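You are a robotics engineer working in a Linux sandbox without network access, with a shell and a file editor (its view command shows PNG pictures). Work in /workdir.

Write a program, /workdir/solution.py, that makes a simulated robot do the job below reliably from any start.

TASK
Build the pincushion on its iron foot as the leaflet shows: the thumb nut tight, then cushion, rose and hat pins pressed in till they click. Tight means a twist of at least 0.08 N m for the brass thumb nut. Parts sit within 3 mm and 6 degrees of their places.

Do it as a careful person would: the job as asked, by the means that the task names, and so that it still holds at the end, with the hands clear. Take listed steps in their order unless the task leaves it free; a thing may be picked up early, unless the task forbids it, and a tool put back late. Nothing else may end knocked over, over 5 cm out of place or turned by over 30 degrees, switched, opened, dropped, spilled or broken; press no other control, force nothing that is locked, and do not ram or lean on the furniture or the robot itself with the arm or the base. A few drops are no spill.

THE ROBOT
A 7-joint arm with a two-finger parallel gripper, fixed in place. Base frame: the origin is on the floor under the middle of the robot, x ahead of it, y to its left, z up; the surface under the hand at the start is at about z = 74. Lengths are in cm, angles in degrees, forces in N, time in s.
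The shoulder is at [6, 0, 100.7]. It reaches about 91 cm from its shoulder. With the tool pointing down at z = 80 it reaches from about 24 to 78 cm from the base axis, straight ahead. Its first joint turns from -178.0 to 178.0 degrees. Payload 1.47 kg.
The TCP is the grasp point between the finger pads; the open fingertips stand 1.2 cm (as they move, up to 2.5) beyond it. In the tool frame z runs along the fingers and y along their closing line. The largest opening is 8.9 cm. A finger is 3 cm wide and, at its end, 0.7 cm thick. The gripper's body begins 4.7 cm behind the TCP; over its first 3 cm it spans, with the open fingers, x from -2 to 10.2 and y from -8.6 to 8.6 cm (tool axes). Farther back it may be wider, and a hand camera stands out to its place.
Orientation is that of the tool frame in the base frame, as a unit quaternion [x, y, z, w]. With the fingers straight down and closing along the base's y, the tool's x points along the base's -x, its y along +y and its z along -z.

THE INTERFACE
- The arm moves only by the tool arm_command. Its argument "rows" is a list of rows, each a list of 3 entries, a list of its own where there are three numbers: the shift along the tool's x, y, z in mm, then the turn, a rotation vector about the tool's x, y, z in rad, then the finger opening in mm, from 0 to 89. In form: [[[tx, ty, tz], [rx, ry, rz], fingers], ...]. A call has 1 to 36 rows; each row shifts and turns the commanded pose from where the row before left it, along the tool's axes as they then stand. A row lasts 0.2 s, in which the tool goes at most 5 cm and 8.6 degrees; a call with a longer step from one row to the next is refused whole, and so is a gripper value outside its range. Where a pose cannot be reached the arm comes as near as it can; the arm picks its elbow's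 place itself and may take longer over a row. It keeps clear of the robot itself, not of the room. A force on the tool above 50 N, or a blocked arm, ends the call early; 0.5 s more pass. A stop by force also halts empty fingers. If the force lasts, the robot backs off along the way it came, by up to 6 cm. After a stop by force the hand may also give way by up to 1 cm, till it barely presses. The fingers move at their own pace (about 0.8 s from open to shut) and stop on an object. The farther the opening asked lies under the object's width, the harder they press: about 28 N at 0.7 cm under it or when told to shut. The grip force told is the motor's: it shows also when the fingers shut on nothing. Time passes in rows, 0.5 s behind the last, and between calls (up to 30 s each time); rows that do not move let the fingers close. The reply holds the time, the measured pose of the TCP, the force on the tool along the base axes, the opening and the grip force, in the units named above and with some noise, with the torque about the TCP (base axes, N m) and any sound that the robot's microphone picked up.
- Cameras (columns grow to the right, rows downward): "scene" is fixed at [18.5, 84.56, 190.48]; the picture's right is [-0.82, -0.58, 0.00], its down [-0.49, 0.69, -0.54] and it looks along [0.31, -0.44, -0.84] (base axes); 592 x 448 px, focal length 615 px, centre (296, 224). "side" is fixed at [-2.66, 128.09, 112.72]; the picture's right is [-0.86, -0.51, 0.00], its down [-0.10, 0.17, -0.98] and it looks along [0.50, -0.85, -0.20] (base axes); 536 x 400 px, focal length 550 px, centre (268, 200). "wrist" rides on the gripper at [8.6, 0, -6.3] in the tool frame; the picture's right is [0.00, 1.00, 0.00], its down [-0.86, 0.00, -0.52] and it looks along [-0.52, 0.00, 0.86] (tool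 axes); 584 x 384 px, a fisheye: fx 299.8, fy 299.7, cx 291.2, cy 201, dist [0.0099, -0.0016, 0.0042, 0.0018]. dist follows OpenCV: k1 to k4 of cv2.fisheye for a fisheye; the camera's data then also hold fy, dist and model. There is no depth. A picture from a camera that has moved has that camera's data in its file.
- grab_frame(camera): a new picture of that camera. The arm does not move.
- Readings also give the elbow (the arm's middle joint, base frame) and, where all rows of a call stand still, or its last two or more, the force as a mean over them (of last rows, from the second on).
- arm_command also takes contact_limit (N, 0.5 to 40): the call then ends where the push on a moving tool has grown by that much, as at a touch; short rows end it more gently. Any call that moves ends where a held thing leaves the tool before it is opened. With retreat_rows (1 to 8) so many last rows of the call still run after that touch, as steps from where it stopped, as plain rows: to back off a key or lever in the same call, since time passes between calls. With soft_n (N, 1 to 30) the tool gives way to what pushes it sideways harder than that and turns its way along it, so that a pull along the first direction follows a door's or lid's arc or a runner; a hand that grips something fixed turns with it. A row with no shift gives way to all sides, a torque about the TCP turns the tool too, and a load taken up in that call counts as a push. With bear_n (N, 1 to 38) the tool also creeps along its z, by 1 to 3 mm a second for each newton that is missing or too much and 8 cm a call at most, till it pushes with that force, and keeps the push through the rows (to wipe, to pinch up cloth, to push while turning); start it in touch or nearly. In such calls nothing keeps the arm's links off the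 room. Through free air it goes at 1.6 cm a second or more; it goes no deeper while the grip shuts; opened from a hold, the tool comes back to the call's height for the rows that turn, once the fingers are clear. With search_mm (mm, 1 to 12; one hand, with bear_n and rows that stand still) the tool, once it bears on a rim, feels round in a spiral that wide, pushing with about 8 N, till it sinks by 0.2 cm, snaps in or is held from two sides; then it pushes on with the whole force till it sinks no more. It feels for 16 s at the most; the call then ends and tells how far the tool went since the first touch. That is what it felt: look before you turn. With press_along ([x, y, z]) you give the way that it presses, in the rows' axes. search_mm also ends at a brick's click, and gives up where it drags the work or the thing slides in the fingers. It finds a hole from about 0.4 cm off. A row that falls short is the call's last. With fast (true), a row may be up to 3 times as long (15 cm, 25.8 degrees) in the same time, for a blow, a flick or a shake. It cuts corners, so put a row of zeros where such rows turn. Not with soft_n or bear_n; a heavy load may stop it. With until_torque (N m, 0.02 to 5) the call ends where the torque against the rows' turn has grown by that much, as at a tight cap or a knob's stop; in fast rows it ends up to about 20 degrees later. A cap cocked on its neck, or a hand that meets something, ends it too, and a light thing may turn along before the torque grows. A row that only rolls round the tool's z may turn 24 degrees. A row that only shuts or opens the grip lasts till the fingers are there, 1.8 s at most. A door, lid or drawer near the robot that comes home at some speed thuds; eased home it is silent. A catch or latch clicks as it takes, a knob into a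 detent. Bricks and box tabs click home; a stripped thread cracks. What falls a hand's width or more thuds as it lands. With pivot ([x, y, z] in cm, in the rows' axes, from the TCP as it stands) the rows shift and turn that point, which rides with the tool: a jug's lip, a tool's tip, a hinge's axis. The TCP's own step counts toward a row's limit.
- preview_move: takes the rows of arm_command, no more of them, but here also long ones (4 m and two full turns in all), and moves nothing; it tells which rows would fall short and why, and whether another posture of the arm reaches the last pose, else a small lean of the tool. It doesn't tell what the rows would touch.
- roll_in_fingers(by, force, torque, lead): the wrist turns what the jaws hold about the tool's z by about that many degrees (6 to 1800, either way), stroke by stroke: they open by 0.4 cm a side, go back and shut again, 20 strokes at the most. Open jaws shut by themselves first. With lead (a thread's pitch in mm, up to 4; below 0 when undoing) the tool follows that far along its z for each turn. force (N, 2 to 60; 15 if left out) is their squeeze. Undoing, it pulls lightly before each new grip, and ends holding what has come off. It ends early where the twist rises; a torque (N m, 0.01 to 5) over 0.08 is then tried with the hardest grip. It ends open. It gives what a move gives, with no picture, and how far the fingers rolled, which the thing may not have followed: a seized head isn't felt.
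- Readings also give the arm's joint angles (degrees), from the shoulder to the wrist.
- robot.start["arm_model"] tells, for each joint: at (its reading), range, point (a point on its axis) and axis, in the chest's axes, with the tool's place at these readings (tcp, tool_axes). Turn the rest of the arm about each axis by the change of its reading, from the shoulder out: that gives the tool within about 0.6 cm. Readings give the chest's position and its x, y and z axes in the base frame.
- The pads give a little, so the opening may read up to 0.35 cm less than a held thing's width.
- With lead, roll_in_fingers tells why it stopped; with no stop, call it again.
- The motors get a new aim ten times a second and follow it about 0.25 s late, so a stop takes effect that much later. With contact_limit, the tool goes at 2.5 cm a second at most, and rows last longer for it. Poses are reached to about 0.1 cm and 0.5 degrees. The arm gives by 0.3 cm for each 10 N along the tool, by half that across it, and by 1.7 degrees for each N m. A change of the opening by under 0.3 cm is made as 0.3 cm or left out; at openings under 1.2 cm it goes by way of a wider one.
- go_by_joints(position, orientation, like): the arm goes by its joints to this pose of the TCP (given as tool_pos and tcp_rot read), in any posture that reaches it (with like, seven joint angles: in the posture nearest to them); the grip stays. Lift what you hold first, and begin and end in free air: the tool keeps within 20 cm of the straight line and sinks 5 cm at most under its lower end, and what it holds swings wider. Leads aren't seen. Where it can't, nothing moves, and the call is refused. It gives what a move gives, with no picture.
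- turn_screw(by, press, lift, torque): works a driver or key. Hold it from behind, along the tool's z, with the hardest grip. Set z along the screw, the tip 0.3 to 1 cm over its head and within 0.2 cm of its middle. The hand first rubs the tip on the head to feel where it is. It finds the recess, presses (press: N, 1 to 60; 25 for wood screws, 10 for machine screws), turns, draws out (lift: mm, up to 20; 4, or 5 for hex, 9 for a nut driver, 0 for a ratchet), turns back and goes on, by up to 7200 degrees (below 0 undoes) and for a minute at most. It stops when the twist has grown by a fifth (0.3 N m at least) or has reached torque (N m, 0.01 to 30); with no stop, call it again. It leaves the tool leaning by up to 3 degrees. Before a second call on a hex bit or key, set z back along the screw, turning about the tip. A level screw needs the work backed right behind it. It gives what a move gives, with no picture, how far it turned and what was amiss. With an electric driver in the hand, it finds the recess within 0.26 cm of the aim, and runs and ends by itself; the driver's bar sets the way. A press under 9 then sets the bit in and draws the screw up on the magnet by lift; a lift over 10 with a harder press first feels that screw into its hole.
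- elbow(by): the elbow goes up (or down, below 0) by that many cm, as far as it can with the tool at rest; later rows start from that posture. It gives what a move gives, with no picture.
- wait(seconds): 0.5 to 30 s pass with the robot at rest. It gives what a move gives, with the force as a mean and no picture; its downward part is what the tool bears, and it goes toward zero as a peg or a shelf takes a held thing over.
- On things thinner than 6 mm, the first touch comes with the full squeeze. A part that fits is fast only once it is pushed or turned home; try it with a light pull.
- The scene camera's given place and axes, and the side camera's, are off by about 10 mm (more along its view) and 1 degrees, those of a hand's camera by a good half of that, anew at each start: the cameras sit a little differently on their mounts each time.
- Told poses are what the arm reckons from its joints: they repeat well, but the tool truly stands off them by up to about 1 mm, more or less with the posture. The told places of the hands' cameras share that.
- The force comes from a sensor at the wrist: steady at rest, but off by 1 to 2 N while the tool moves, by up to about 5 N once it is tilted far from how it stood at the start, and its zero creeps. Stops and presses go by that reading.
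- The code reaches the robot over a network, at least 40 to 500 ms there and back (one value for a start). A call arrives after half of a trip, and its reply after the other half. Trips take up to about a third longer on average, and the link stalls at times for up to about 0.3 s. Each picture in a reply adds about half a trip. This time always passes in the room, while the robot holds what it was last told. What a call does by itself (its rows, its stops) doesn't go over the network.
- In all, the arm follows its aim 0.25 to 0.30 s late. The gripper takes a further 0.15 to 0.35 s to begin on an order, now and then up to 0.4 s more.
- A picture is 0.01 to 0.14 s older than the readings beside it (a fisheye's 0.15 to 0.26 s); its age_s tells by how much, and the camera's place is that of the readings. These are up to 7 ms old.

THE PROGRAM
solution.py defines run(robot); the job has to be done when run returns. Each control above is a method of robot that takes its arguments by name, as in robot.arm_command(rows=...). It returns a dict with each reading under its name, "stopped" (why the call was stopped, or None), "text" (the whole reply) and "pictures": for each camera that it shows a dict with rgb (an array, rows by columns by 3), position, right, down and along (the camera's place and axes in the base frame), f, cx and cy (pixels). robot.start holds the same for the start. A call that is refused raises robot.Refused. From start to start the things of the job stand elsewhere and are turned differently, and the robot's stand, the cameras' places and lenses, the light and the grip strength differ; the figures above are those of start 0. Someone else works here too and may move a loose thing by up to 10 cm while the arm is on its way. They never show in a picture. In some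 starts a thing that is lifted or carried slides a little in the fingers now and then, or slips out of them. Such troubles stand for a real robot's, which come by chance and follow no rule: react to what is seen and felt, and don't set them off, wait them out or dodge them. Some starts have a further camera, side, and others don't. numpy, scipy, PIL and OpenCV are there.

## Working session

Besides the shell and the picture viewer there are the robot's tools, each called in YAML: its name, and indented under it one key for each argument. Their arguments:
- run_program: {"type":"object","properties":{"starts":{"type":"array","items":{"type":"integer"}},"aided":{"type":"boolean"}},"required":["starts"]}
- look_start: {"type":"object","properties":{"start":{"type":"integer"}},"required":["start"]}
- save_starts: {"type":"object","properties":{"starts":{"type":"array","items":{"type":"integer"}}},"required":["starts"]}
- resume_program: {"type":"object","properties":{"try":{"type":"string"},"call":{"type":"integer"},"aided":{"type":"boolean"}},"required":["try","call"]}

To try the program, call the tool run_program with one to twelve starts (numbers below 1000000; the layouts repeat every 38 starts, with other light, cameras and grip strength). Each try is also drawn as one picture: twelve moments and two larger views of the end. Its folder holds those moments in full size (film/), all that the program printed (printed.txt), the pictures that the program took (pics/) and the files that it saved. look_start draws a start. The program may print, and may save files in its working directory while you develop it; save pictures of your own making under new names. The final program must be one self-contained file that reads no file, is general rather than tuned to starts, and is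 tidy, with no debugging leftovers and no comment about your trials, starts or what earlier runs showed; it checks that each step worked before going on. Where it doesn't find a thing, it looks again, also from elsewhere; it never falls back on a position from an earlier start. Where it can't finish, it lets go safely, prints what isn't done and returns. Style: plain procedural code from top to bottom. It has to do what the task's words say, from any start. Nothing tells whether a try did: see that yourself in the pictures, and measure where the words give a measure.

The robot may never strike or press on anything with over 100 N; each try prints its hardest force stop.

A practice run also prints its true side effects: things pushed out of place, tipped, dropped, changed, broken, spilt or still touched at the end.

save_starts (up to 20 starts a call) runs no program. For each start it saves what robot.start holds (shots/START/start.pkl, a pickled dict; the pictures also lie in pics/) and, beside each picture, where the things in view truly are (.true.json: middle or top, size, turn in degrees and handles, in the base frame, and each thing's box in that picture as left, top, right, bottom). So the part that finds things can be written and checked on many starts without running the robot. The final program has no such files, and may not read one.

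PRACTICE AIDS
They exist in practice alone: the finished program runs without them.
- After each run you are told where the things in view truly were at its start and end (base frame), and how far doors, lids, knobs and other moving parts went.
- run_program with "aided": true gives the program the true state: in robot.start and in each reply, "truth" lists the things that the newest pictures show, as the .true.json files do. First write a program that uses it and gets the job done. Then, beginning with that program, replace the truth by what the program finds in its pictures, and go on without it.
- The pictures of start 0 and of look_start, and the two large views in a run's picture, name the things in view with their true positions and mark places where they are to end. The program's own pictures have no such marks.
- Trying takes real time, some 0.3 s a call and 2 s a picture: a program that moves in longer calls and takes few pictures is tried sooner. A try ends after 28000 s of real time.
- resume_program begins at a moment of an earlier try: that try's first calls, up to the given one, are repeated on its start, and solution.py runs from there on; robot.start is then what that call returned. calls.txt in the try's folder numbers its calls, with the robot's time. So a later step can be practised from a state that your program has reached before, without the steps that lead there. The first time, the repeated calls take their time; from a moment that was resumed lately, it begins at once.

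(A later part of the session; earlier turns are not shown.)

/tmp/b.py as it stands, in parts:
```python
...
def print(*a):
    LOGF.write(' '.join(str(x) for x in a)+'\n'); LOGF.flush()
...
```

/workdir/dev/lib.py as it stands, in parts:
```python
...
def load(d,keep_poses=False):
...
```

View /workdir/start0/pics/000_scene.png

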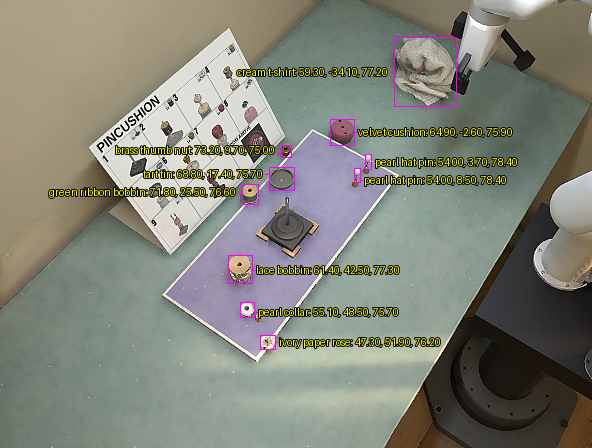

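```bash
cd /workdir && ls runs/010_start35 runs/016_start35; cat runs/010_start35/printed.txt | head -40; ls /tmp/*.png | head -30; python3 - <<'E'
import json
t=json.load(open('shots/0/pics/000_scene.true.json'))
for x in (t if isinstance(t,list) else t.get('things',t)): print(x)
E
```

```text
runs/010_start35:
calls.txt
dbg.txt
film
film.png
log.pkl
pics
printed.txt
solution.py

runs/016_start35:
calls.txt
dbg.txt
film
film.png
log.pkl
pics
printed.txt
solution.py
/tmp/a.png
/tmp/b.png
/tmp/b1.png
/tmp/b2.png
/tmp/m0.png
/tmp/m18.png
/tmp/m27.png
/tmp/m36.png
/tmp/m9.png
/tmp/p1.png
/tmp/p2.png
{'name': 'lace bobbin', 'centre': [61.4, 42.5, 77.3], 'size': [4.6, 4.4, 4.4], 'yaw': -100.0, 'tilt': 0, 'foot_top_z': [75.1, 79.5], 'box': [228, 255, 252, 283]}
{'name': 'pearl collar', 'centre': [55.1, 48.5, 75.7], 'size': [3.0, 2.9, 1.2], 'yaw': 18.0, 'tilt': 0, 'foot_top_z': [75.1, 76.3], 'box': [240, 302, 254, 317]}
{'name': 'green ribbon bobbin', 'centre': [71.8, 25.5, 76.6], 'size': [3.6, 3.4, 3.0], 'yaw': -177.0, 'tilt': 0, 'foot_top_z': [75.1, 78.1], 'box': [242, 184, 258, 204]}
{'name': 'tart tin', 'centre': [68.8, 17.4, 75.7], 'size': [5.9, 5.9, 1.2], 'yaw': -7.0, 'tilt': 0, 'foot_top_z': [75.1, 76.3], 'box': [269, 167, 294, 190]}
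{'name': 'brass thumb nut', 'centre': [73.2, 9.7, 75.0], 'size': [2.5, 2.5, 2.1], 'yaw': 106.0, 'tilt': 0, 'foot_top_z': [74.0, 76.1], 'box': [281, 145, 291, 157]}
{'name': 'velvet cushion', 'centre': [64.9, -2.6, 75.9], 'size': [5.8, 5.8, 3.8], 'yaw': 142.0, 'tilt': 1, 'foot_top_z': [74.0, 77.9], 'box': [330, 119, 354, 145]}
{'name': 'ivory paper rose', 'centre': [47.3, 51.9, 76.2], 'size': [3.0, 3.3, 2.2], 'yaw': 146.0, 'tilt': 0, 'foot_top_z': [75.1, 77.3], 'box': [260, 335, 275, 349]}
{'name': 'pearl hat pin', 'centre': [54.0, 8.5, 78.4], 'size': [1.4, 1.4, 6.0], 'yaw': -90.0, 'tilt': 0, 'foot_top_z': [75.4, 81.4], 'box': [354, 168, 360, 182]}
{'name': 'pearl hat pin', 'centre': [54.0, 3.7, 78.4], 'size': [1.4, 1.4, 6.0], 'yaw': -90.0, 'tilt': 0, 'foot_top_z': [75.4, 81.4], 'box': [365, 154, 371, 169]}
{'name': 'cream t-shirt', 'centre': [59.3, -34.1, 77.2], 'corners': [[49.2, -29.0, 74.4], [64.0, -45.8, 74.8], [69.2, -38.5, 74.2], [52.2, -24.1, 74.4]], 'top_z': 85.1, 'own_corners': [[51.4, -34.5, 74.1], [58.6, -33.7, 74.1], [64.2, -43.9, 74.1], [53.8, -26.4, 74.1]], 'lies_open': 0.21, 'neck': [67.7, -36.3, 74.5], 'box': [394, 37, 456, 106]}
```

```bash
cd /workdir && python3 - <<'E'
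import json,glob,numpy as np
known=['lace bobbin','pearl collar','green ribbon bobbin','tart tin','brass thumb nut','velvet cushion','ivory paper rose','pearl hat pin']
for s in range(38):
    T={}
    for f in glob.glob(f'shots/{s}/pics/*.true.json'):
        t=json.load(open(f))
        for x in (t if isinstance(t,list) else t.get('things',t)): T[x['name']+(str(round(x['centre'][1])) if 'pin' in x['name'] else '')]=x
    pins=[v for k,v in T.items() if v['name']=='pearl hat pin']
    b=None
    if pins:
        p=max(pins,key=lambda v:v['centre'][1]); b=np.array(p['centre'][:2])+[5.5,19.5]
    print(s,b,[(k,np.round(np.array(v['centre'][:2])-b).tolist() if b is not None else v['centre'],v.get('size')) for k,v in T.items() if v['name'] not in known])
E
```

```text
0 [59.5 28. ] [('cream t-shirt', [-0.0, -62.0], None)]
1 [59.5 23. ] [('iron foot', [0.0, 0.0], [8.4, 8.4, 13.2]), ('lilac project board', [0.0, 0.0], [56.0, 25.0, 2.6])]
2 [59.5  8. ] [('iron foot', [0.0, 0.0], [8.4, 8.4, 13.2]), ('lilac project board', [0.0, 0.0], [56.0, 25.0, 2.6])]
3 [59.5 18. ] [('iron foot', [0.0, 0.0], [8.4, 8.4, 13.2]), ('lilac project board', [0.0, 0.0], [56.0, 25.0, 2.6])]
4 [64.5 13. ] [('iron foot', [0.0, 0.0], [8.4, 8.4, 13.2]), ('lilac project board', [0.0, 0.0], [56.0, 25.0, 2.6])]
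5 [59.5  8. ] [('iron foot', [0.0, 0.0], [8.4, 8.4, 13.2]), ('lilac project board', [0.0, 0.0], [56.0, 25.0, 2.6])]
6 [59.5 23. ] []
7 [59.5 23. ] [('iron foot', [0.0, 0.0], [8.4, 8.4, 13.2]), ('lilac project board', [0.0, 0.0], [56.0, 25.0, 2.6])]
8 [59.5 13. ] []
9 [59.5 -2. ] [('iron foot', [0.0, 0.0], [8.4, 8.4, 13.2]), ('lilac project board', [0.0, 0.0], [56.0, 25.0, 2.6])]
10 [64.5 18. ] [('iron foot', [0.0, 0.0], [8.4, 8.4, 13.2]), ('lilac project board', [0.0, 0.0], [56.0, 25.0, 2.6])]
11 [64.5  8. ] [('iron foot', [0.0, 0.0], [8.4, 8.4, 13.2]), ('lilac project board', [0.0, 0.0], [56.0, 25.0, 2.6])]
12 [59.5 13. ] []
13 [59.5 13. ] []
14 [59.5 13. ] [('iron foot', [0.0, 0.0], [8.4, 8.4, 13.2]), ('lilac project board', [0.0, 0.0], [56.0, 25.0, 2.6])]
15 [59.5 -2. ] []
16 [59.5 23. ] [('iron foot', [0.0, 0.0], [8.4, 8.4, 13.2]), ('lilac project board', [0.0, 0.0], [56.0, 25.0, 2.6])]
17 [59.5 13. ] [('iron foot', [0.0, 0.0], [8.4, 8.4, 13.2]), ('lilac project board', [0.0, 0.0], [56.0, 25.0, 2.6])]
18 [59.5  8. ] [('iron foot', [0.0, 0.0], [8.4, 8.4, 13.2]), ('lilac project board', [0.0, 0.0], [56.0, 25.0, 2.6])]
19 [64.5 23. ] [('iron foot', [0.0, 0.0], [8.4, 8.4, 13.2]), ('lilac project board', [0.0, 0.0], [56.0, 25.0, 2.6])]
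20 [59.5 18. ] [('cream t-shirt', [-0.0, -62.0], None)]
21 [59.5  8. ] [('iron foot', [0.0, 0.0], [8.4, 8.4, 13.2]), ('lilac project board', [0.0, 0.0], [56.0, 25.0, 2.6])]
22 [59.5 -2. ] [('iron foot', [0.0, 0.0], [8.4, 8.4, 13.2]), ('lilac project board', [0.0, 0.0], [56.0, 25.0, 2.6])]
23 [59.5 28. ] [('iron foot', [0.0, 0.0], [8.4, 8.4, 13.2]), ('lilac project board', [0.0, 0.0], [56.0, 25.0, 2.6])]
24 [64.5  8. ] [('iron foot', [0.0, 0.0], [8.4, 8.4, 13.2]), ('lilac project board', [0.0, 0.0], [56.0, 25.0, 2.6]), ('pincushion leaflet11', [26.0, 3.0], [42.0, 19.3, 26.5])]
25 [59.5 28. ] [('iron foot', [0.0, 0.0], [8.4, 8.4, 13.2]), ('lilac project board', [0.0, 0.0], [56.0, 25.0, 2.6])]
26 [64.5 13. ] [('iron foot', [0.0, 0.0], [8.4, 8.4, 13.2]), ('lilac project board', [0.0, 0.0], [56.0, 25.0, 2.6])]
27 [59.5 18. ] [('iron foot', [0.0, 0.0], [8.4, 8.4, 13.2]), ('lilac project board', [0.0, 0.0], [56.0, 25.0, 2.6])]
28 [59.5 23. ] [('iron foot', [0.0, 0.0], [8.4, 8.4, 13.2])]
29 [59.5 -2. ] [('iron foot', [0.0, 0.0], [8.4, 8.4, 13.2]), ('lilac project board', [0.0, 0.0], [56.0, 25.0, 2.6])]
30 [59.5 13. ] [('iron foot', [0.0, 0.0], [8.4, 8.4, 13.2]), ('lilac project board', [0.0, 0.0], [56.0, 25.0, 2.6])]
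31 [64.5 18. ] [('iron foot', [0.0, 0.0], [8.4, 8.4, 13.2]), ('lilac project board', [0.0, 0.0], [56.0, 25.0, 2.6])]
32 [64.5 28. ] []
33 [59.5 23. ] [('iron foot', [0.0, 0.0], [8.4, 8.4, 13.2]), ('lilac project board', [0.0, 0.0], [56.0, 25.0, 2.6])]
34 [59.5 18. ] [('cream t-shirt', [-0.0, -62.0], None)]
35 [59.5 -2. ] [('iron foot', [0.0, 0.0], [8.4, 8.4, 13.2]), ('lilac project board', [0.0, 0.0], [56.0, 25.0, 2.6])]
36 [64.5  8. ] [('iron foot', [0.0, 0.0], [8.4, 8.4, 13.2]), ('lilac project board', [0.0, 0.0], [56.0, 25.0, 2.6])]
37 [59.5  8. ] [('iron foot', [0.0, 0.0], [8.4, 8.4, 13.2]), ('lilac project board', [0.0, 0.0], [56.0, 25.0, 2.6])]
```

```bash
cd /workdir && sed -n '/^def run/,$p' runs/010_start35/solution.py | head -150; tail -60 runs/010_start35/calls.txt | cut -c1-220
```

```text
def run(robot):
    begin(robot)
    F=np.array([59.5,-2,75.1])
    name='velvet cushion'
    below=pick(robot,name,np.array([55.0,-13.3,77.0]),5.7,2.0,53,3.8,sq=12)
    R=rz(180)@DOWN
    goj(robot,[F[0],F[1],100],R)
    say('over',move(robot,[F[0],F[1],89.3+below+0.7],R,still=2)); print(tr(snap(robot,name+' held'),name))
    say('in',move(robot,[F[0],F[1],86.5+below],R,step=0.1,contact_limit=3)); print('bottom at',S['p'][2]-below)
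    for f in (15,18,20,22,24,27,30):
        r=stay(robot,8,bear_n=f,soft_n=1.5); say(f'press {f}',r); print('bottom at',S['p'][2]-below, tr(snap(robot,name+' on'),name))
        if 'snap' in r['text']: break
    say('ease',stay(robot,8,bear_n=2,soft_n=1))
    say('open',stay(robot,1,g=70))
    move(robot,[F[0],F[1],99],R,still=1); print(tr(snap(robot,name+' placed'),name))
    name='ivory paper rose'
    below=pick(robot,name,np.array([49.2,0.4,76.2]),3.1,1.1,45,2.2,sq=12)
    R=rz(90)@DOWN
    goj(robot,[F[0],F[1],100],R)
    say('over',move(robot,[F[0]+.25,F[1],90.9+below+0.7],R,still=2)); t=tr(snap(robot,name+' held'),name); print(t)
    say('in',move(robot,[F[0]+.25,F[1],89.0+below],R,step=0.1,contact_limit=3)); print('bottom at',S['p'][2]-below)
    r=stay(robot,6,bear_n=10,search_mm=4); say(f'search',r); print('bottom at',S['p'][2]-below, tr(snap(robot,name+' on'),name))
    say('ease',stay(robot,8,bear_n=2,soft_n=1))
    say('open',stay(robot,1,g=45))
    move(robot,[F[0],F[1],99],R,still=1); print(tr(snap(robot,name+' placed'),name))
    name='pearl hat pin'
    for y,dy in ((-21.5,2.1),(-26.3,-2.1)):
        below=pick(robot,name,np.array([54,y,78.4]),1.4,1.7,-90,6.0,sq=14)
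        R=rz(-90)@DOWN
        move(robot,S['p']+[0,0,4])
        goj(robot,[F[0],F[1]+dy,103],R)
        say('over',move(robot,[F[0],F[1]+dy,90.9+below+0.7],R,still=2)); t=tr(snap(robot,name+' held'),name); print(t)
        say('in',move(robot,[F[0],F[1]+dy,88.5+below],R,step=0.1,contact_limit=3)); print('bottom at',S['p'][2]-below)
        for f in (6,8,11,14,18,22):
            r=stay(robot,8,bear_n=f,soft_n=1); say(f'press {f}',r); print('bottom at',S['p'][2]-below, tr(snap(robot,name+' on'),name))
            if 'snap' in r['text']: break
        say('ease',stay(robot,8,bear_n=1,soft_n=1))
        print(tr(snap(robot,name+' placed'),name))
        say('open',stay(robot,1,g=30))
        print(tr(snap(robot,name+' placed'),name))
        move(robot,[F[0],F[1]+dy,102],R,still=1); print(tr(snap(robot,name+' placed'),name))
    for k in range(4):
        robot.wait(seconds=5); print(tr(snap(robot,name+' placed'),name))
    dump()
134 399.7 s arm_command
135 399.8 s grab_frame
136 402.1 s arm_command
137 403.5 s arm_command
138 404.8 s arm_command
139 404.9 s grab_frame
140 409.7 s go_by_joints
141 411.5 s arm_command
142 411.6 s grab_frame
143 414.8 s arm_command
144 416.0 s arm_command
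145 417.0 s arm_command
146 418.4 s arm_command
147 419.9 s arm_command
148 420.7 s arm_command
149 422.0 s go_by_joints
150 423.4 s arm_command
151 423.5 s grab_frame
152 427.7 s arm_command
153 429.9 s arm_command
154 430.0 s grab_frame
155 432.3 s arm_command
156 432.4 s grab_frame
157 434.7 s arm_command
158 434.8 s grab_frame
159 436.3 s arm_command
160 436.4 s grab_frame
161 437.7 s arm_command
162 437.8 s grab_frame
163 440.0 s go_by_joints
164 442.6 s arm_command
165 442.7 s grab_frame
166 445.9 s arm_command
167 447.1 s arm_command
168 448.1 s arm_command
169 449.4 s arm_command
170 450.8 s arm_command
171 451.8 s arm_command
172 453.1 s go_by_joints
173 454.5 s arm_command
174 454.6 s grab_frame
175 458.0 s arm_command
176 460.2 s arm_command
177 460.3 s grab_frame
178 462.6 s arm_command
179 462.7 s grab_frame
180 465.0 s arm_command
181 465.1 s grab_frame
182 466.6 s arm_command
183 466.7 s grab_frame
184 467.9 s arm_command
185 468.1 s grab_frame
186 473.7 s wait
187 473.8 s grab_frame
188 479.5 s wait
189 479.6 s grab_frame
190 485.2 s wait
191 485.3 s grab_frame
192 491.0 s wait
193 491.1 s grab_frame
```

```bash
cd /workdir && sed -n '/^def run/,$p' runs/009_start35/solution.py | head -80; cat runs/009_start35/dbg.txt | tail -40 | cut -c1-420; echo; cat runs/010_start35/dbg.txt | cut -c1-330 | head -70
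```

```text
def run(robot):
    print(list(robot.start.keys()))
    robot.start.setdefault('arm_model',ARM)
    begin(robot)
    F=np.array([59.5,-2,75.1])
    name='velvet cushion'
    below=pick(robot,name,np.array([55.0,-13.3,77.0]),5.7,2.0,53,3.8,sq=4)
    R=rz(0)@DOWN
    R=rz(180)@DOWN
    goj(robot,[F[0],F[1],100],R)
    say('over',move(robot,[F[0],F[1],89.3+below+0.7],R,still=2)); print(tr(snap(robot,name+' held'),name))
    say('in',move(robot,[F[0],F[1],86.5+below],R,step=0.1,contact_limit=3)); print('bottom at',S['p'][2]-below)
    for f in (5,8,11,14,18,22,26):
        r=stay(robot,6,bear_n=f); say(f'press {f}',r); print('bottom at',S['p'][2]-below, tr(snap(robot,name+' on'),name))
        if 'click' in r['text']: break
    say('open',stay(robot,1,g=70))
    move(robot,[F[0],F[1],99],R,still=1); print(tr(snap(robot,name+' placed'),name))
    name='ivory paper rose'
    below=pick(robot,name,np.array([49.2,0.4,76.2]),3.1,1.1,90,2.2,sq=6)
    R=rz(90)@DOWN
    goj(robot,[F[0],F[1],100],R)
    say('over',move(robot,[F[0],F[1],90.9+below+0.7],R,still=2)); t=tr(snap(robot,name+' held'),name); print(t)
    say('in',move(robot,[F[0],F[1],89.0+below],R,step=0.1,contact_limit=3)); print('bottom at',S['p'][2]-below)
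    for f in (5,8,11,14,18,22):
        r=stay(robot,6,bear_n=f); say(f'press {f}',r); print('bottom at',S['p'][2]-below, tr(snap(robot,name+' on'),name))
        if 'click' in r['text']: break
    say('open',stay(robot,1,g=45))
    move(robot,[F[0],F[1],99],R,still=1); print(tr(snap(robot,name+' placed'),name))
    name='pearl hat pin'
    for y,dy in ((-21.5,2.1),(-26.3,-2.1)):
        below=pick(robot,name,np.array([54,y,78.4]),1.4,1.7,-90,6.0,sq=14)
        R=rz(-90)@DOWN
        move(robot,S['p']+[0,0,4])
        goj(robot,[F[0],F[1]+dy,103],R)
        say('over',move(robot,[F[0],F[1]+dy,90.9+below+0.7],R,still=2)); t=tr(snap(robot,name+' held'),name); print(t)
        say('in',move(robot,[F[0],F[1]+dy,88.5+below],R,step=0.1,contact_limit=3)); print('bottom at',S['p'][2]-below)
        for f in (5,8,11,14,18,22):
            r=stay(robot,6,bear_n=f); say(f'press {f}',r); print('bottom at',S['p'][2]-below, tr(snap(robot,name+' on'),name))
            if 'click' in r['text']: break
        say('open',stay(robot,1,g=30))
        move(robot,[F[0],F[1]+dy,102],R,still=1); print(tr(snap(robot,name+' placed'),name))
    dump()
[([59.5, 0.0, 94.6], -90.0, 0), ([54.0, -26.3, 78.4], -90.0, 0)]
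in t 422.2 [59.54, 0.04, 96.91] F [0.3, 0.3, 0.9] T [-0.02, 0.05, 0.0] w 1.35 27.7 j7 -89.5 stopped in row 18: the force on the tool changed by as much as was asked; the commanded pose now lies on the row's line, as far along as the tool got ["stopped in row 18: the force on the tool changed by as much as was asked; the commanded pose now lies on the row's line, as far along as the tool got"]
bottom at 90.11363756653549
press 5 t 424.1 [59.56, 0.05, 96.8] F [0.0, 0.9, 4.6] T [0.0, 0.04, 0.0] w 1.35 28.2 j7 -90.1 None ['mean force: [-0.12, 0.77, 4.04]']
bottom at 90.00363756653549 [([59.5, 0.1, 93.0], -89.0, 1), ([54.0, -26.3, 78.4], -90.0, 0)]
press 8 t 426.1 [59.52, 0.08, 96.37] F [0.0, 0.9, 5.9] T [-0.04, 0.03, 0.0] w 1.35 27.8 j7 -90.0 None ['mean force: [0.04, 0.84, 5.25]', 'heard: snap']
bottom at 89.5736375665355 [([59.5, 0.1, 92.6], -89.0, 1), ([54.0, -26.3, 78.4], -90.0, 0)]
press 11 t 428.1 [59.63, 0.11, 96.32] F [-1.0, 1.5, 11.7] T [0.02, 0.06, -0.01] w 1.35 27.9 j7 -90.1 None ['mean force: [-0.78, 1.44, 9.93]']
bottom at 89.52363756653548 [([59.6, 0.2, 92.5], -89.0, 1), ([54.0, -26.3, 78.4], -90.0, 0)]
press 14 t 430.1 [59.68, 0.15, 96.3] F [-1.5, 1.8, 13.8] T [-0.01, 0.07, -0.02] w 1.35 27.6 j7 -90.0 None ['mean force: [-1.27, 1.57, 13.34]']
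bottom at 89.50363756653549 [([59.7, 0.2, 92.5], -90.0, 1), ([54.0, -26.3, 78.4], -90.0, 0)]
press 18 t 432.1 [59.79, 0.1, 96.25] F [-1.6, 1.8, 17.9] T [-0.01, 0.13, -0.02] w 1.35 27.8 j7 -90.0 None ['mean force: [-1.76, 1.62, 16.89]']
bottom at 89.45363756653549 [([59.8, 0.2, 92.5], -90.0, 2), ([54.0, -26.3, 78.4], -90.0, 0)]
press 22 t 434.1 [59.82, 0.12, 95.91] F [-1.7, 1.0, 20.6] T [0.01, 0.17, -0.02] w 1.35 27.9 j7 -89.9 None ['mean force: [-1.91, 1.17, 19.27]']
bottom at 89.11363756653549 [([59.8, 0.2, 92.5], -90.0, 2), ([54.0, -26.3, 78.4], -90.0, 0)]
open t 435.9 [59.89, 0.16, 95.87] F [0.1, 0.2, 0.4] T [-0.02, 0.02, 0.0] w 3.0 0.1 j7 -89.8 None ['mean force: [-0.23, 0.13, 1.16]']
[([59.6, -0.1, 92.6], -91.0, 3), ([54.0, -26.3, 78.4], -90.0, 0)]
goj 438.7 [ 54.  -26.3  99. ] [ -29.   14.   -0.   95.    0.   70. -119.] [-29.0, 14.4, 0.3, 95.0, -0.1, 70.7, -118.7] None [ 0.03 -0.07  0.01]
down t 443.8 [53.96, -26.24, 82.14] F [0.2, 0.5, 0.3] T [-0.08, 0.03, -0.01] w 3.0 0.0 j7 -118.8 None ['mean force: [0.26, 0.34, 0.33]']
grip t 445.2 [53.96, -26.24, 82.15] F [0.2, 0.4, 0.5] T [-0.07, 0.04, -0.01] w 1.35 27.4 j7 -118.8 None ['mean force: [0.2, 0.39, 0.45]']
grip t 446.2 [53.96, -26.24, 82.15] F [0.2, 0.7, 0.7] T [-0.1, 0.03, -0.01] w 1.35 28.2 j7 -118.8 None ['mean force: [0.18, 0.34, 0.49]']
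goj 451.5 [ 59.5  -4.1 103. ] [ -4.  11.  -0.  92.   0.  76. -94.] [-5.0, 11.4, 0.7, 92.5, -0.3, 76.1, -94.3] None [0.   0.03 0.06]
over t 452.9 [59.48, -4.13, 98.34] F [0.1, 0.3, 0.4] T [-0.04, 0.01, 0.0] w 1.35 28.0 j7 -94.3 None ['mean force: [0.45, 0.26, 0.12]']
[([59.6, -0.1, 92.6], -91.0, 3), ([59.5, -4.2, 94.6], -90.0, 2)]
in t 457.2 [59.52, -4.15, 96.85] F [0.3, 0.0, 1.0] T [-0.02, 0.1, 0.0] w 1.35 27.9 j7 -93.8 stopped in row 18: the force on the tool changed by as much as was asked; the commanded pose now lies on the row's line, as far along as the tool got ["stopped in row 18: the force on the tool changed by as much as was asked; the commanded pose now lies on the row's line, as far along as the tool got"]
bottom at 90.05363756653549
press 5 t 459.1 [59.57, -4.17, 96.75] F [-0.6, 0.0, 4.6] T [-0.07, 0.09, 0.01] w 1.35 27.5 j7 -93.8 None ['mean force: [-0.29, -0.08, 3.74]']
bottom at 89.95363756653549 [([59.7, -0.2, 92.7], -89.0, 5), ([59.6, -4.2, 93.0], -91.0, 1)]
press 8 t 461.1 [59.51, -4.15, 96.31] F [0.2, -0.3, 5.2] T [-0.04, 0.05, 0.0] w 1.35 27.5 j7 -93.7 None ['mean force: [-0.21, -0.23, 5.18]', 'heard: snap']
bottom at 89.5136375665355 [([59.6, -0.2, 92.7], -88.0, 5), ([59.6, -4.2, 92.5], -91.0, 1)]
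press 11 t 463.0 [59.64, -4.21, 96.24] F [0.0, -0.8, 10.0] T [-0.11, 0.07, 0.01] w 1.35 27.8 j7 -93.7 None ['mean force: [-0.57, -0.43, 9.49]']
bottom at 89.44363756653549 [([59.6, -0.3, 92.7], -88.0, 5), ([59.6, -4.3, 92.5], -91.0, 0)]
press 14 t 465.0 [59.69, -4.23, 96.23] F [-1.2, -0.6, 14.0] T [-0.11, 0.08, 0.02] w 1.35 27.6 j7 -93.7 None ['mean force: [-0.95, -0.54, 13.38]']
bottom at 89.4336375665355 [([59.7, -0.4, 92.7], -88.0, 6), ([59.7, -4.3, 92.5], -90.0, 0)]
press 18 t 467.0 [59.76, -4.25, 96.18] F [-1.5, -0.2, 17.8] T [-0.07, 0.12, 0.03] w 1.35 27.9 j7 -93.8 None ['mean force: [-1.44, -0.32, 16.93]']
bottom at 89.3836375665355 [([59.7, -0.4, 92.7], -87.0, 6), ([59.7, -4.3, 92.5], -90.0, 1)]
press 22 t 469.0 [59.82, -4.21, 95.9] F [-1.8, -0.7, 21.8] T [-0.13, 0.19, 0.03] w 1.35 28.3 j7 -93.7 None ['mean force: [-1.76, -0.54, 19.7]']
bottom at 89.1036375665355 [([59.7, -0.4, 92.7], -87.0, 6), ([59.8, -4.3, 92.5], -90.0, 1)]
open t 470.8 [59.85, -4.27, 95.83] F [0.4, 0.7, 0.5] T [-0.1, 0.06, 0.0] w 3.0 0.0 j7 -93.8 None ['mean force: [-0.01, 0.52, 1.04]']
[([59.5, 0.0, 92.6], -86.0, 3), ([59.6, -3.9, 92.6], -89.0, 2)]

goj 322.7 [ 55.  -13.3  99. ] [-15.   6.  -0. 105.   0.  68. 112.] [-13.9, 6.4, -1.4, 105.4, 0.1, 68.1, 111.8] None [ 0.02 -0.04 -0.01]
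down t 327.9 [54.97, -13.31, 79.01] F [0.4, 0.3, 0.3] T [-0.05, 0.06, 0.0] w 7.23 0.0 j7 110.8 None ['mean force: [0.11, 0.18, 0.37]']
grip t 329.4 [54.97, -13.31, 79.03] F [-0.2, 0.4, 0.6] T [-0.06, -0.03, 0.0] w 5.78 26.9 j7 110.8 None ['mean force: [0.04, 0.24, 0.52]']
grip t 330.4 [54.97, -13.31, 79.03] F [-0.2, 0.0, 0.7] T [-0.03, -0.02, 0.01] w 5.78 27.8 j7 110.8 None ['mean force: [0.02, 0.27, 0.67]']
goj 336.6 [ 59.5  -2.  100. ] [-2. 12.  0. 97.  0. 71. -2.] [-4.2, 11.5, 2.4, 97.2, -0.7, 71.2, -1.7] None [ 0.03 -0.04  0.03]
over t 338.0 [59.45, -1.92, 93.96] F [0.1, 0.3, 0.0] T [-0.05, 0.03, 0.0] w 5.78 28.2 j7 -1.9 None ['mean force: [0.34, 0.18, -0.1]']
[([59.4, -1.9, 91.9], 90.0, 1)]
in t 345.2 [59.51, -1.96, 91.04] F [0.2, 0.4, 1.3] T [-0.08, 0.02, 0.0] w 5.78 28.0 j7 -1.8 stopped in row 32: the force on the tool changed by as much as was asked; the commanded pose now lies on the row's line, as far along as the tool got ["stopped in row 32: the force on the tool changed by as much as was asked; the commande
bottom at 87.09728670836104
press 15 t 347.5 [59.6, -1.93, 91.0] F [-1.5, -0.3, 14.5] T [-0.12, 0.05, 0.0] w 5.81 28.0 j7 -1.3 None ['mean force: [-1.94, 0.16, 12.4]']
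bottom at 87.05728670836103 [([59.5, -2.0, 89.0], 90.0, 0)]
press 18 t 349.9 [59.59, -1.94, 91.01] F [0.3, 0.6, 16.7] T [-0.04, 0.01, 0.0] w 5.81 27.8 j7 -1.3 None ['mean force: [-1.33, 0.34, 17.0]']
bottom at 87.06728670836104 [([59.5, -2.0, 89.0], 90.0, 0)]
press 20 t 352.2 [59.6, -1.95, 90.99] F [-0.6, 0.7, 19.4] T [-0.05, 0.1, 0.0] w 5.81 28.3 j7 -1.3 None ['mean force: [-0.87, 0.69, 19.26]']
bottom at 87.04728670836103 [([59.5, -2.0, 89.0], 90.0, 0)]
press 22 t 354.6 [59.58, -1.95, 90.9] F [-2.4, 0.6, 22.6] T [-0.03, 0.09, 0.0] w 5.81 27.9 j7 -1.3 None ['mean force: [-1.61, 0.14, 21.13]', 'heard: snap']
bottom at 86.95728670836104 [([59.5, -2.0, 88.9], 90.0, 0)]
ease t 357.0 [59.48, -1.96, 90.91] F [0.4, 0.4, 2.9] T [-0.05, 0.03, 0.0] w 5.78 28.4 j7 -1.4 None ['mean force: [2.49, 0.1, 5.08]']
open t 358.3 [59.48, -1.98, 90.82] F [-0.1, 0.4, 0.5] T [-0.06, 0.0, 0.0] w 6.96 0.1 j7 -1.4 None ['mean force: [0.11, 0.31, 1.5]']
[([59.5, -2.0, 88.9], 90.0, 0)]
goj 363.4 [49.2  0.4 99. ] [  0.  -8.  -0. 122.   0.  66. 136.] [-0.9, -8.0, 1.3, 121.8, 0.3, 66.1, 135.2] None [ 0.03 -0.02  0.07]
down t 368.6 [49.17, 0.37, 78.65] F [-0.3, 0.3, 0.3] T [-0.05, -0.04, 0.0] w 4.69 0.1 j7 136.1 None ['mean force: [-0.04, 0.17, 0.32]']
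grip t 369.8 [49.2, 0.34, 78.74] F [-1.0, 0.4, 3.4] T [-0.07, 0.01, 0.0] w 2.87 24.3 j7 136.1 None ['mean force: [-0.53, 0.16, 1.82]']
grip t 371.1 [49.21, 0.34, 78.74] F [-0.8, 0.2, 3.2] T [-0.05, 0.03, 0.0] w 2.87 24.4 j7 136.1 None ['mean force: [-0.85, 0.19, 3.38]']
goj 375.9 [ 59.5  -2.  100. ] [-2. 12. -0. 97.  0. 71. 88.] [-2.2, 11.7, -0.1, 96.9, 0.2, 71.4, 87.7] None [ 0.08 -0.05  0.01]
over t 377.3 [59.67, -2.02, 95.18] F [0.2, 0.4, 0.8] T [-0.06, 0.03, 0.0] w 1.95 0.1 j7 87.8 None ['mean force: [0.08, 0.4, 0.18]']
[([49.1, -1.7, 76.1], -150.0, 156)]
in t 382.5 [59.75, -2.0, 93.33] F [0.2, 0.2, 1.4] T [-0.03, 0.0, 0.0] w 1.95 0.2 j7 87.8 stopped in row 22: the force on the tool changed by as much as was asked; the commanded pose now lies on the row's line, as far along as the tool got ["stopped in row 22: the force on the tool changed by as much as was asked; the commanded p
bottom at 89.76854415013726
search t 399.7 [59.77, -1.93, 93.33] F [-0.3, -0.5, 8.6] T [0.01, 0.17, 0.0] w 1.91 0.0 j7 88.0 None ['mean force: [-0.47, -0.22, 8.24]', 'the tool went since the first touch: [0.01, 0.06, 0.0]']
bottom at 89.76854415013726 [([49.1, -1.7, 76.1], -150.0, 156)]
ease t 402.1 [59.64, -1.92, 93.33] F [1.1, -0.3, 2.6] T [-0.02, -0.06, 0.0] w 1.91 0.7 j7 88.0 None ['mean force: [1.08, -0.26, 3.22]']
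open t 403.5 [59.63, -1.92, 93.21] F [0.1, 0.4, 0.5] T [-0.07, 0.01, 0.0] w 4.52 0.1 j7 88.0 None ['mean force: [0.4, 0.14, 1.61]']
[([49.1, -1.7, 76.1], -150.0, 156)]
goj 409.7 [ 54.  -21.5  99. ] [ -24.   10.   -0.  101.    0.   69. -114.] [-27.0, 10.1, 3.2, 100.8, -0.6, 69.3, -113.5] None [ 0.01  0.   -0.03]
down t 414.8 [53.98, -21.52, 82.18] F [-0.1, 0.3, 0.5] T [-0.04, 0.0, 0.0] w 3.0 0.1 j7 -114.1 None ['mean force: [0.1, 0.36, 0.42]']
grip t 416.0 [53.98, -21.52, 82.19] F [0.0, 0.2, 0.6] T [-0.04, 0.01, 0.0] w 1.35 27.5 j7 -114.1 None ['mean force: [0.05, 0.31, 0.59]']
grip t 417.0 [53.98, -21.52, 82.19] F [0.2, 0.3, 0.9] T [-0.05, 0.03, 0.0] w 1.35 28.2 j7 -114.1 None ['mean force: [0.1, 0.29, 0.65]']
goj 422.0 [5.95e+01 1.00e-01 1.03e+02] [  0.  11.   0.  93.   0.  76. -90.] [0.1, 11.4, 0.1, 92.4, -0.1, 76.4, -89.8] None [0.05 0.02 0.01]
over t 423.4 [59.49, 0.1, 98.39] F [0.0, 0.3, 0.5] T [-0.04, 0.01, 0.0] w 1.35 27.7 j7 -90.1 None ['mean force: [0.25, 0.43, 0.12]']
[([59.5, 0.1, 94.6], -90.0, 1), ([54.0, -26.3, 78.4], -90.0, 0)]
in t 427.7 [59.5, 0.11, 96.95] F [-0.1, 0.4, 1.1] T [-0.04, 0.01, 0.0] w 1.35 27.3 j7 -90.1 stopped in row 17: the force on the tool changed by as much as was asked; the commanded pose now lies on the row's line, as far along as the tool got ["stopped in row 17: the force on the tool changed by as much as was asked; the commande
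bottom at 90.1536375665355
press 6 t 429.9 [59.55, 0.15, 96.77] F [-0.9, 0.7, 5.5] T [0.0, 0.03, -0.01] w 1.35 27.9 j7 -90.1 None ['mean force: [-0.57, 0.66, 4.72]']
bottom at 89.97363756653549 [([59.6, 0.2, 92.9], -90.0, 1), ([54.0, -26.3, 78.4], -90.0, 0)]
press 8 t 432.3 [59.57, 0.12, 96.34] F [-0.4, 1.1, 7.5] T [-0.03, 0.08, -0.01] w 1.35 28.4 j7 -90.1 None ['mean force: [-0.43, 0.78, 6.02]', 'heard: snap']
bottom at 89.5436375665355 [([59.6, 0.2, 92.5], -90.0, 1), ([54.0, -26.3, 78.4], -90.0, 0)]
ease t 434.7 [59.45, 0.08, 96.43] F [-0.1, 0.5, 0.1] T [-0.06, -0.01, 0.0] w 1.35 28.3 j7 -90.1 None ['mean force: [0.26, 0.59, 2.13]']
[([59.5, 0.1, 92.6], -90.0, 1), ([54.0, -26.3, 78.4], -90.0, 0)]
open t 436.3 [59.46, 0.08, 96.47] F [0.1, 0.5, 0.5] T [-0.07, 0.03, 0.0] w 3.04 0.1 j7 -90.1 None ['mean force: [0.15, 0.35, 0.35]']
[([59.5, 0.1, 92.6], -90.0, 1), ([54.0, -26.3, 78.4], -90.0, 0)]
[([59.5, 0.1, 92.6], -90.0, 1), ([54.0, -26.3, 78.4], -90.0, 0)]
goj 440.0 [ 54.  -26.3  99. ] [ -29.   14.   -0.   95.    0.   70. -119.] [-28.4, 14.2, -0.2, 95.4, 0.0, 70.5, -118.5] None [ 0.04  0.08 -0.03]
down t 445.9 [53.97, -26.21, 82.22] F [0.0, 0.2, 0.4] T [-0.02, 0.0, 0.0] w 3.04 0.0 j7 -119.0 None ['mean force: [0.22, 0.32, 0.39]']
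grip t 447.1 [53.97, -26.21, 82.23] F [0.1, 0.3, 0.5] T [-0.05, 0.02, 0.0] w 1.35 28.1 j7 -119.0 None ['mean force: [0.13, 0.36, 0.43]']
grip t 448.1 [53.97, -26.21, 82.23] F [0.1, 0.3, 0.7] T [-0.05, 0.0, 0.0] w 1.35 27.8 j7 -119.0 None ['mean force: [0.14, 0.3, 0.54]']
goj 453.1 [ 59.5  -4.1 103. ] [ -4.  11.  -0.  92.   0.  76. -94.] [-4.4, 11.3, 0.0, 92.8, -0.1, 75.9, -94.2] None [-0.05  0.03 -0.06]
over t 454.5 [59.51, -4.09, 98.47] F [0.5, 0.3, 0.4] T [-0.04, 0.08, 0.01] w 1.35 28.1 j7 -94.2 None ['mean force: [0.45, 0.42, 0.29]']
[([59.5, 0.1, 92.6], -90.0, 1), ([59.5, -4.2, 94.6], -90.0, 1)]
in t 458.0 [59.59, -4.18, 97.59] F [0.2, 0.1, 1.5] T [-0.02, 0.05, 0.01] w 1.35 28.3 j7 -94.7 stopped in row 13: the force on the tool changed by as much as was asked; the commanded pose now lies on the row's line, as far along as the tool got ["stopped in row 13: the force on the tool changed by as much as was asked; the comman
bottom at 90.7936375665355
press 6 t 460.2 [59.57, -4.15, 96.93] F [-0.3, 0.0, 3.7] T [-0.07, 0.06, 0.0] w 1.35 28.0 j7 -94.7 None ['mean force: [-0.05, 0.13, 2.87]']
bottom at 90.1336375665355 [([59.6, -0.1, 92.7], -88.0, 2), ([59.6, -4.2, 93.1], -90.0, 1)]
press 8 t 462.6 [59.58, -4.19, 96.37] F [0.2, 0.1, 4.8] T [-0.08, 0.09, 0.01] w 1.35 27.8 j7 -94.7 None ['mean force: [-0.34, -0.15, 5.21]', 'heard: snap']
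bottom at 89.5736375665355 [([59.5, -0.2, 92.7], -88.0, 2), ([59.6, -4.3, 92.6], -90.0, 1)]
ease t 465.0 [59.49, -4.16, 96.4] F [0.2, 0.4, 0.8] T [-0.04, 0.01, 0.0] w 1.35 27.9 j7 -94.7 None ['mean force: [0.43, 0.38, 1.39]']
[([59.4, -0.1, 92.7], -88.0, 2), ([59.5, -4.2, 92.6], -90.0, 1)]
open t 466.6 [59.55, -4.11, 96.34] F [0.4, 0.5, 0.1] T [-0.08, 0.07, 0.0] w 3.04 0.0 j7 -94.7 None ['mean force: [0.36, 0.53, 0.84]']
[([59.5, 0.0, 92.6], -88.0, 1), ([59.5, -4.1, 92.6], -90.0, 1)]
[([59.5, 0.0, 92.6], -88.0, 1), ([59.5, -4.1, 92.6], -90.0, 1)]
```

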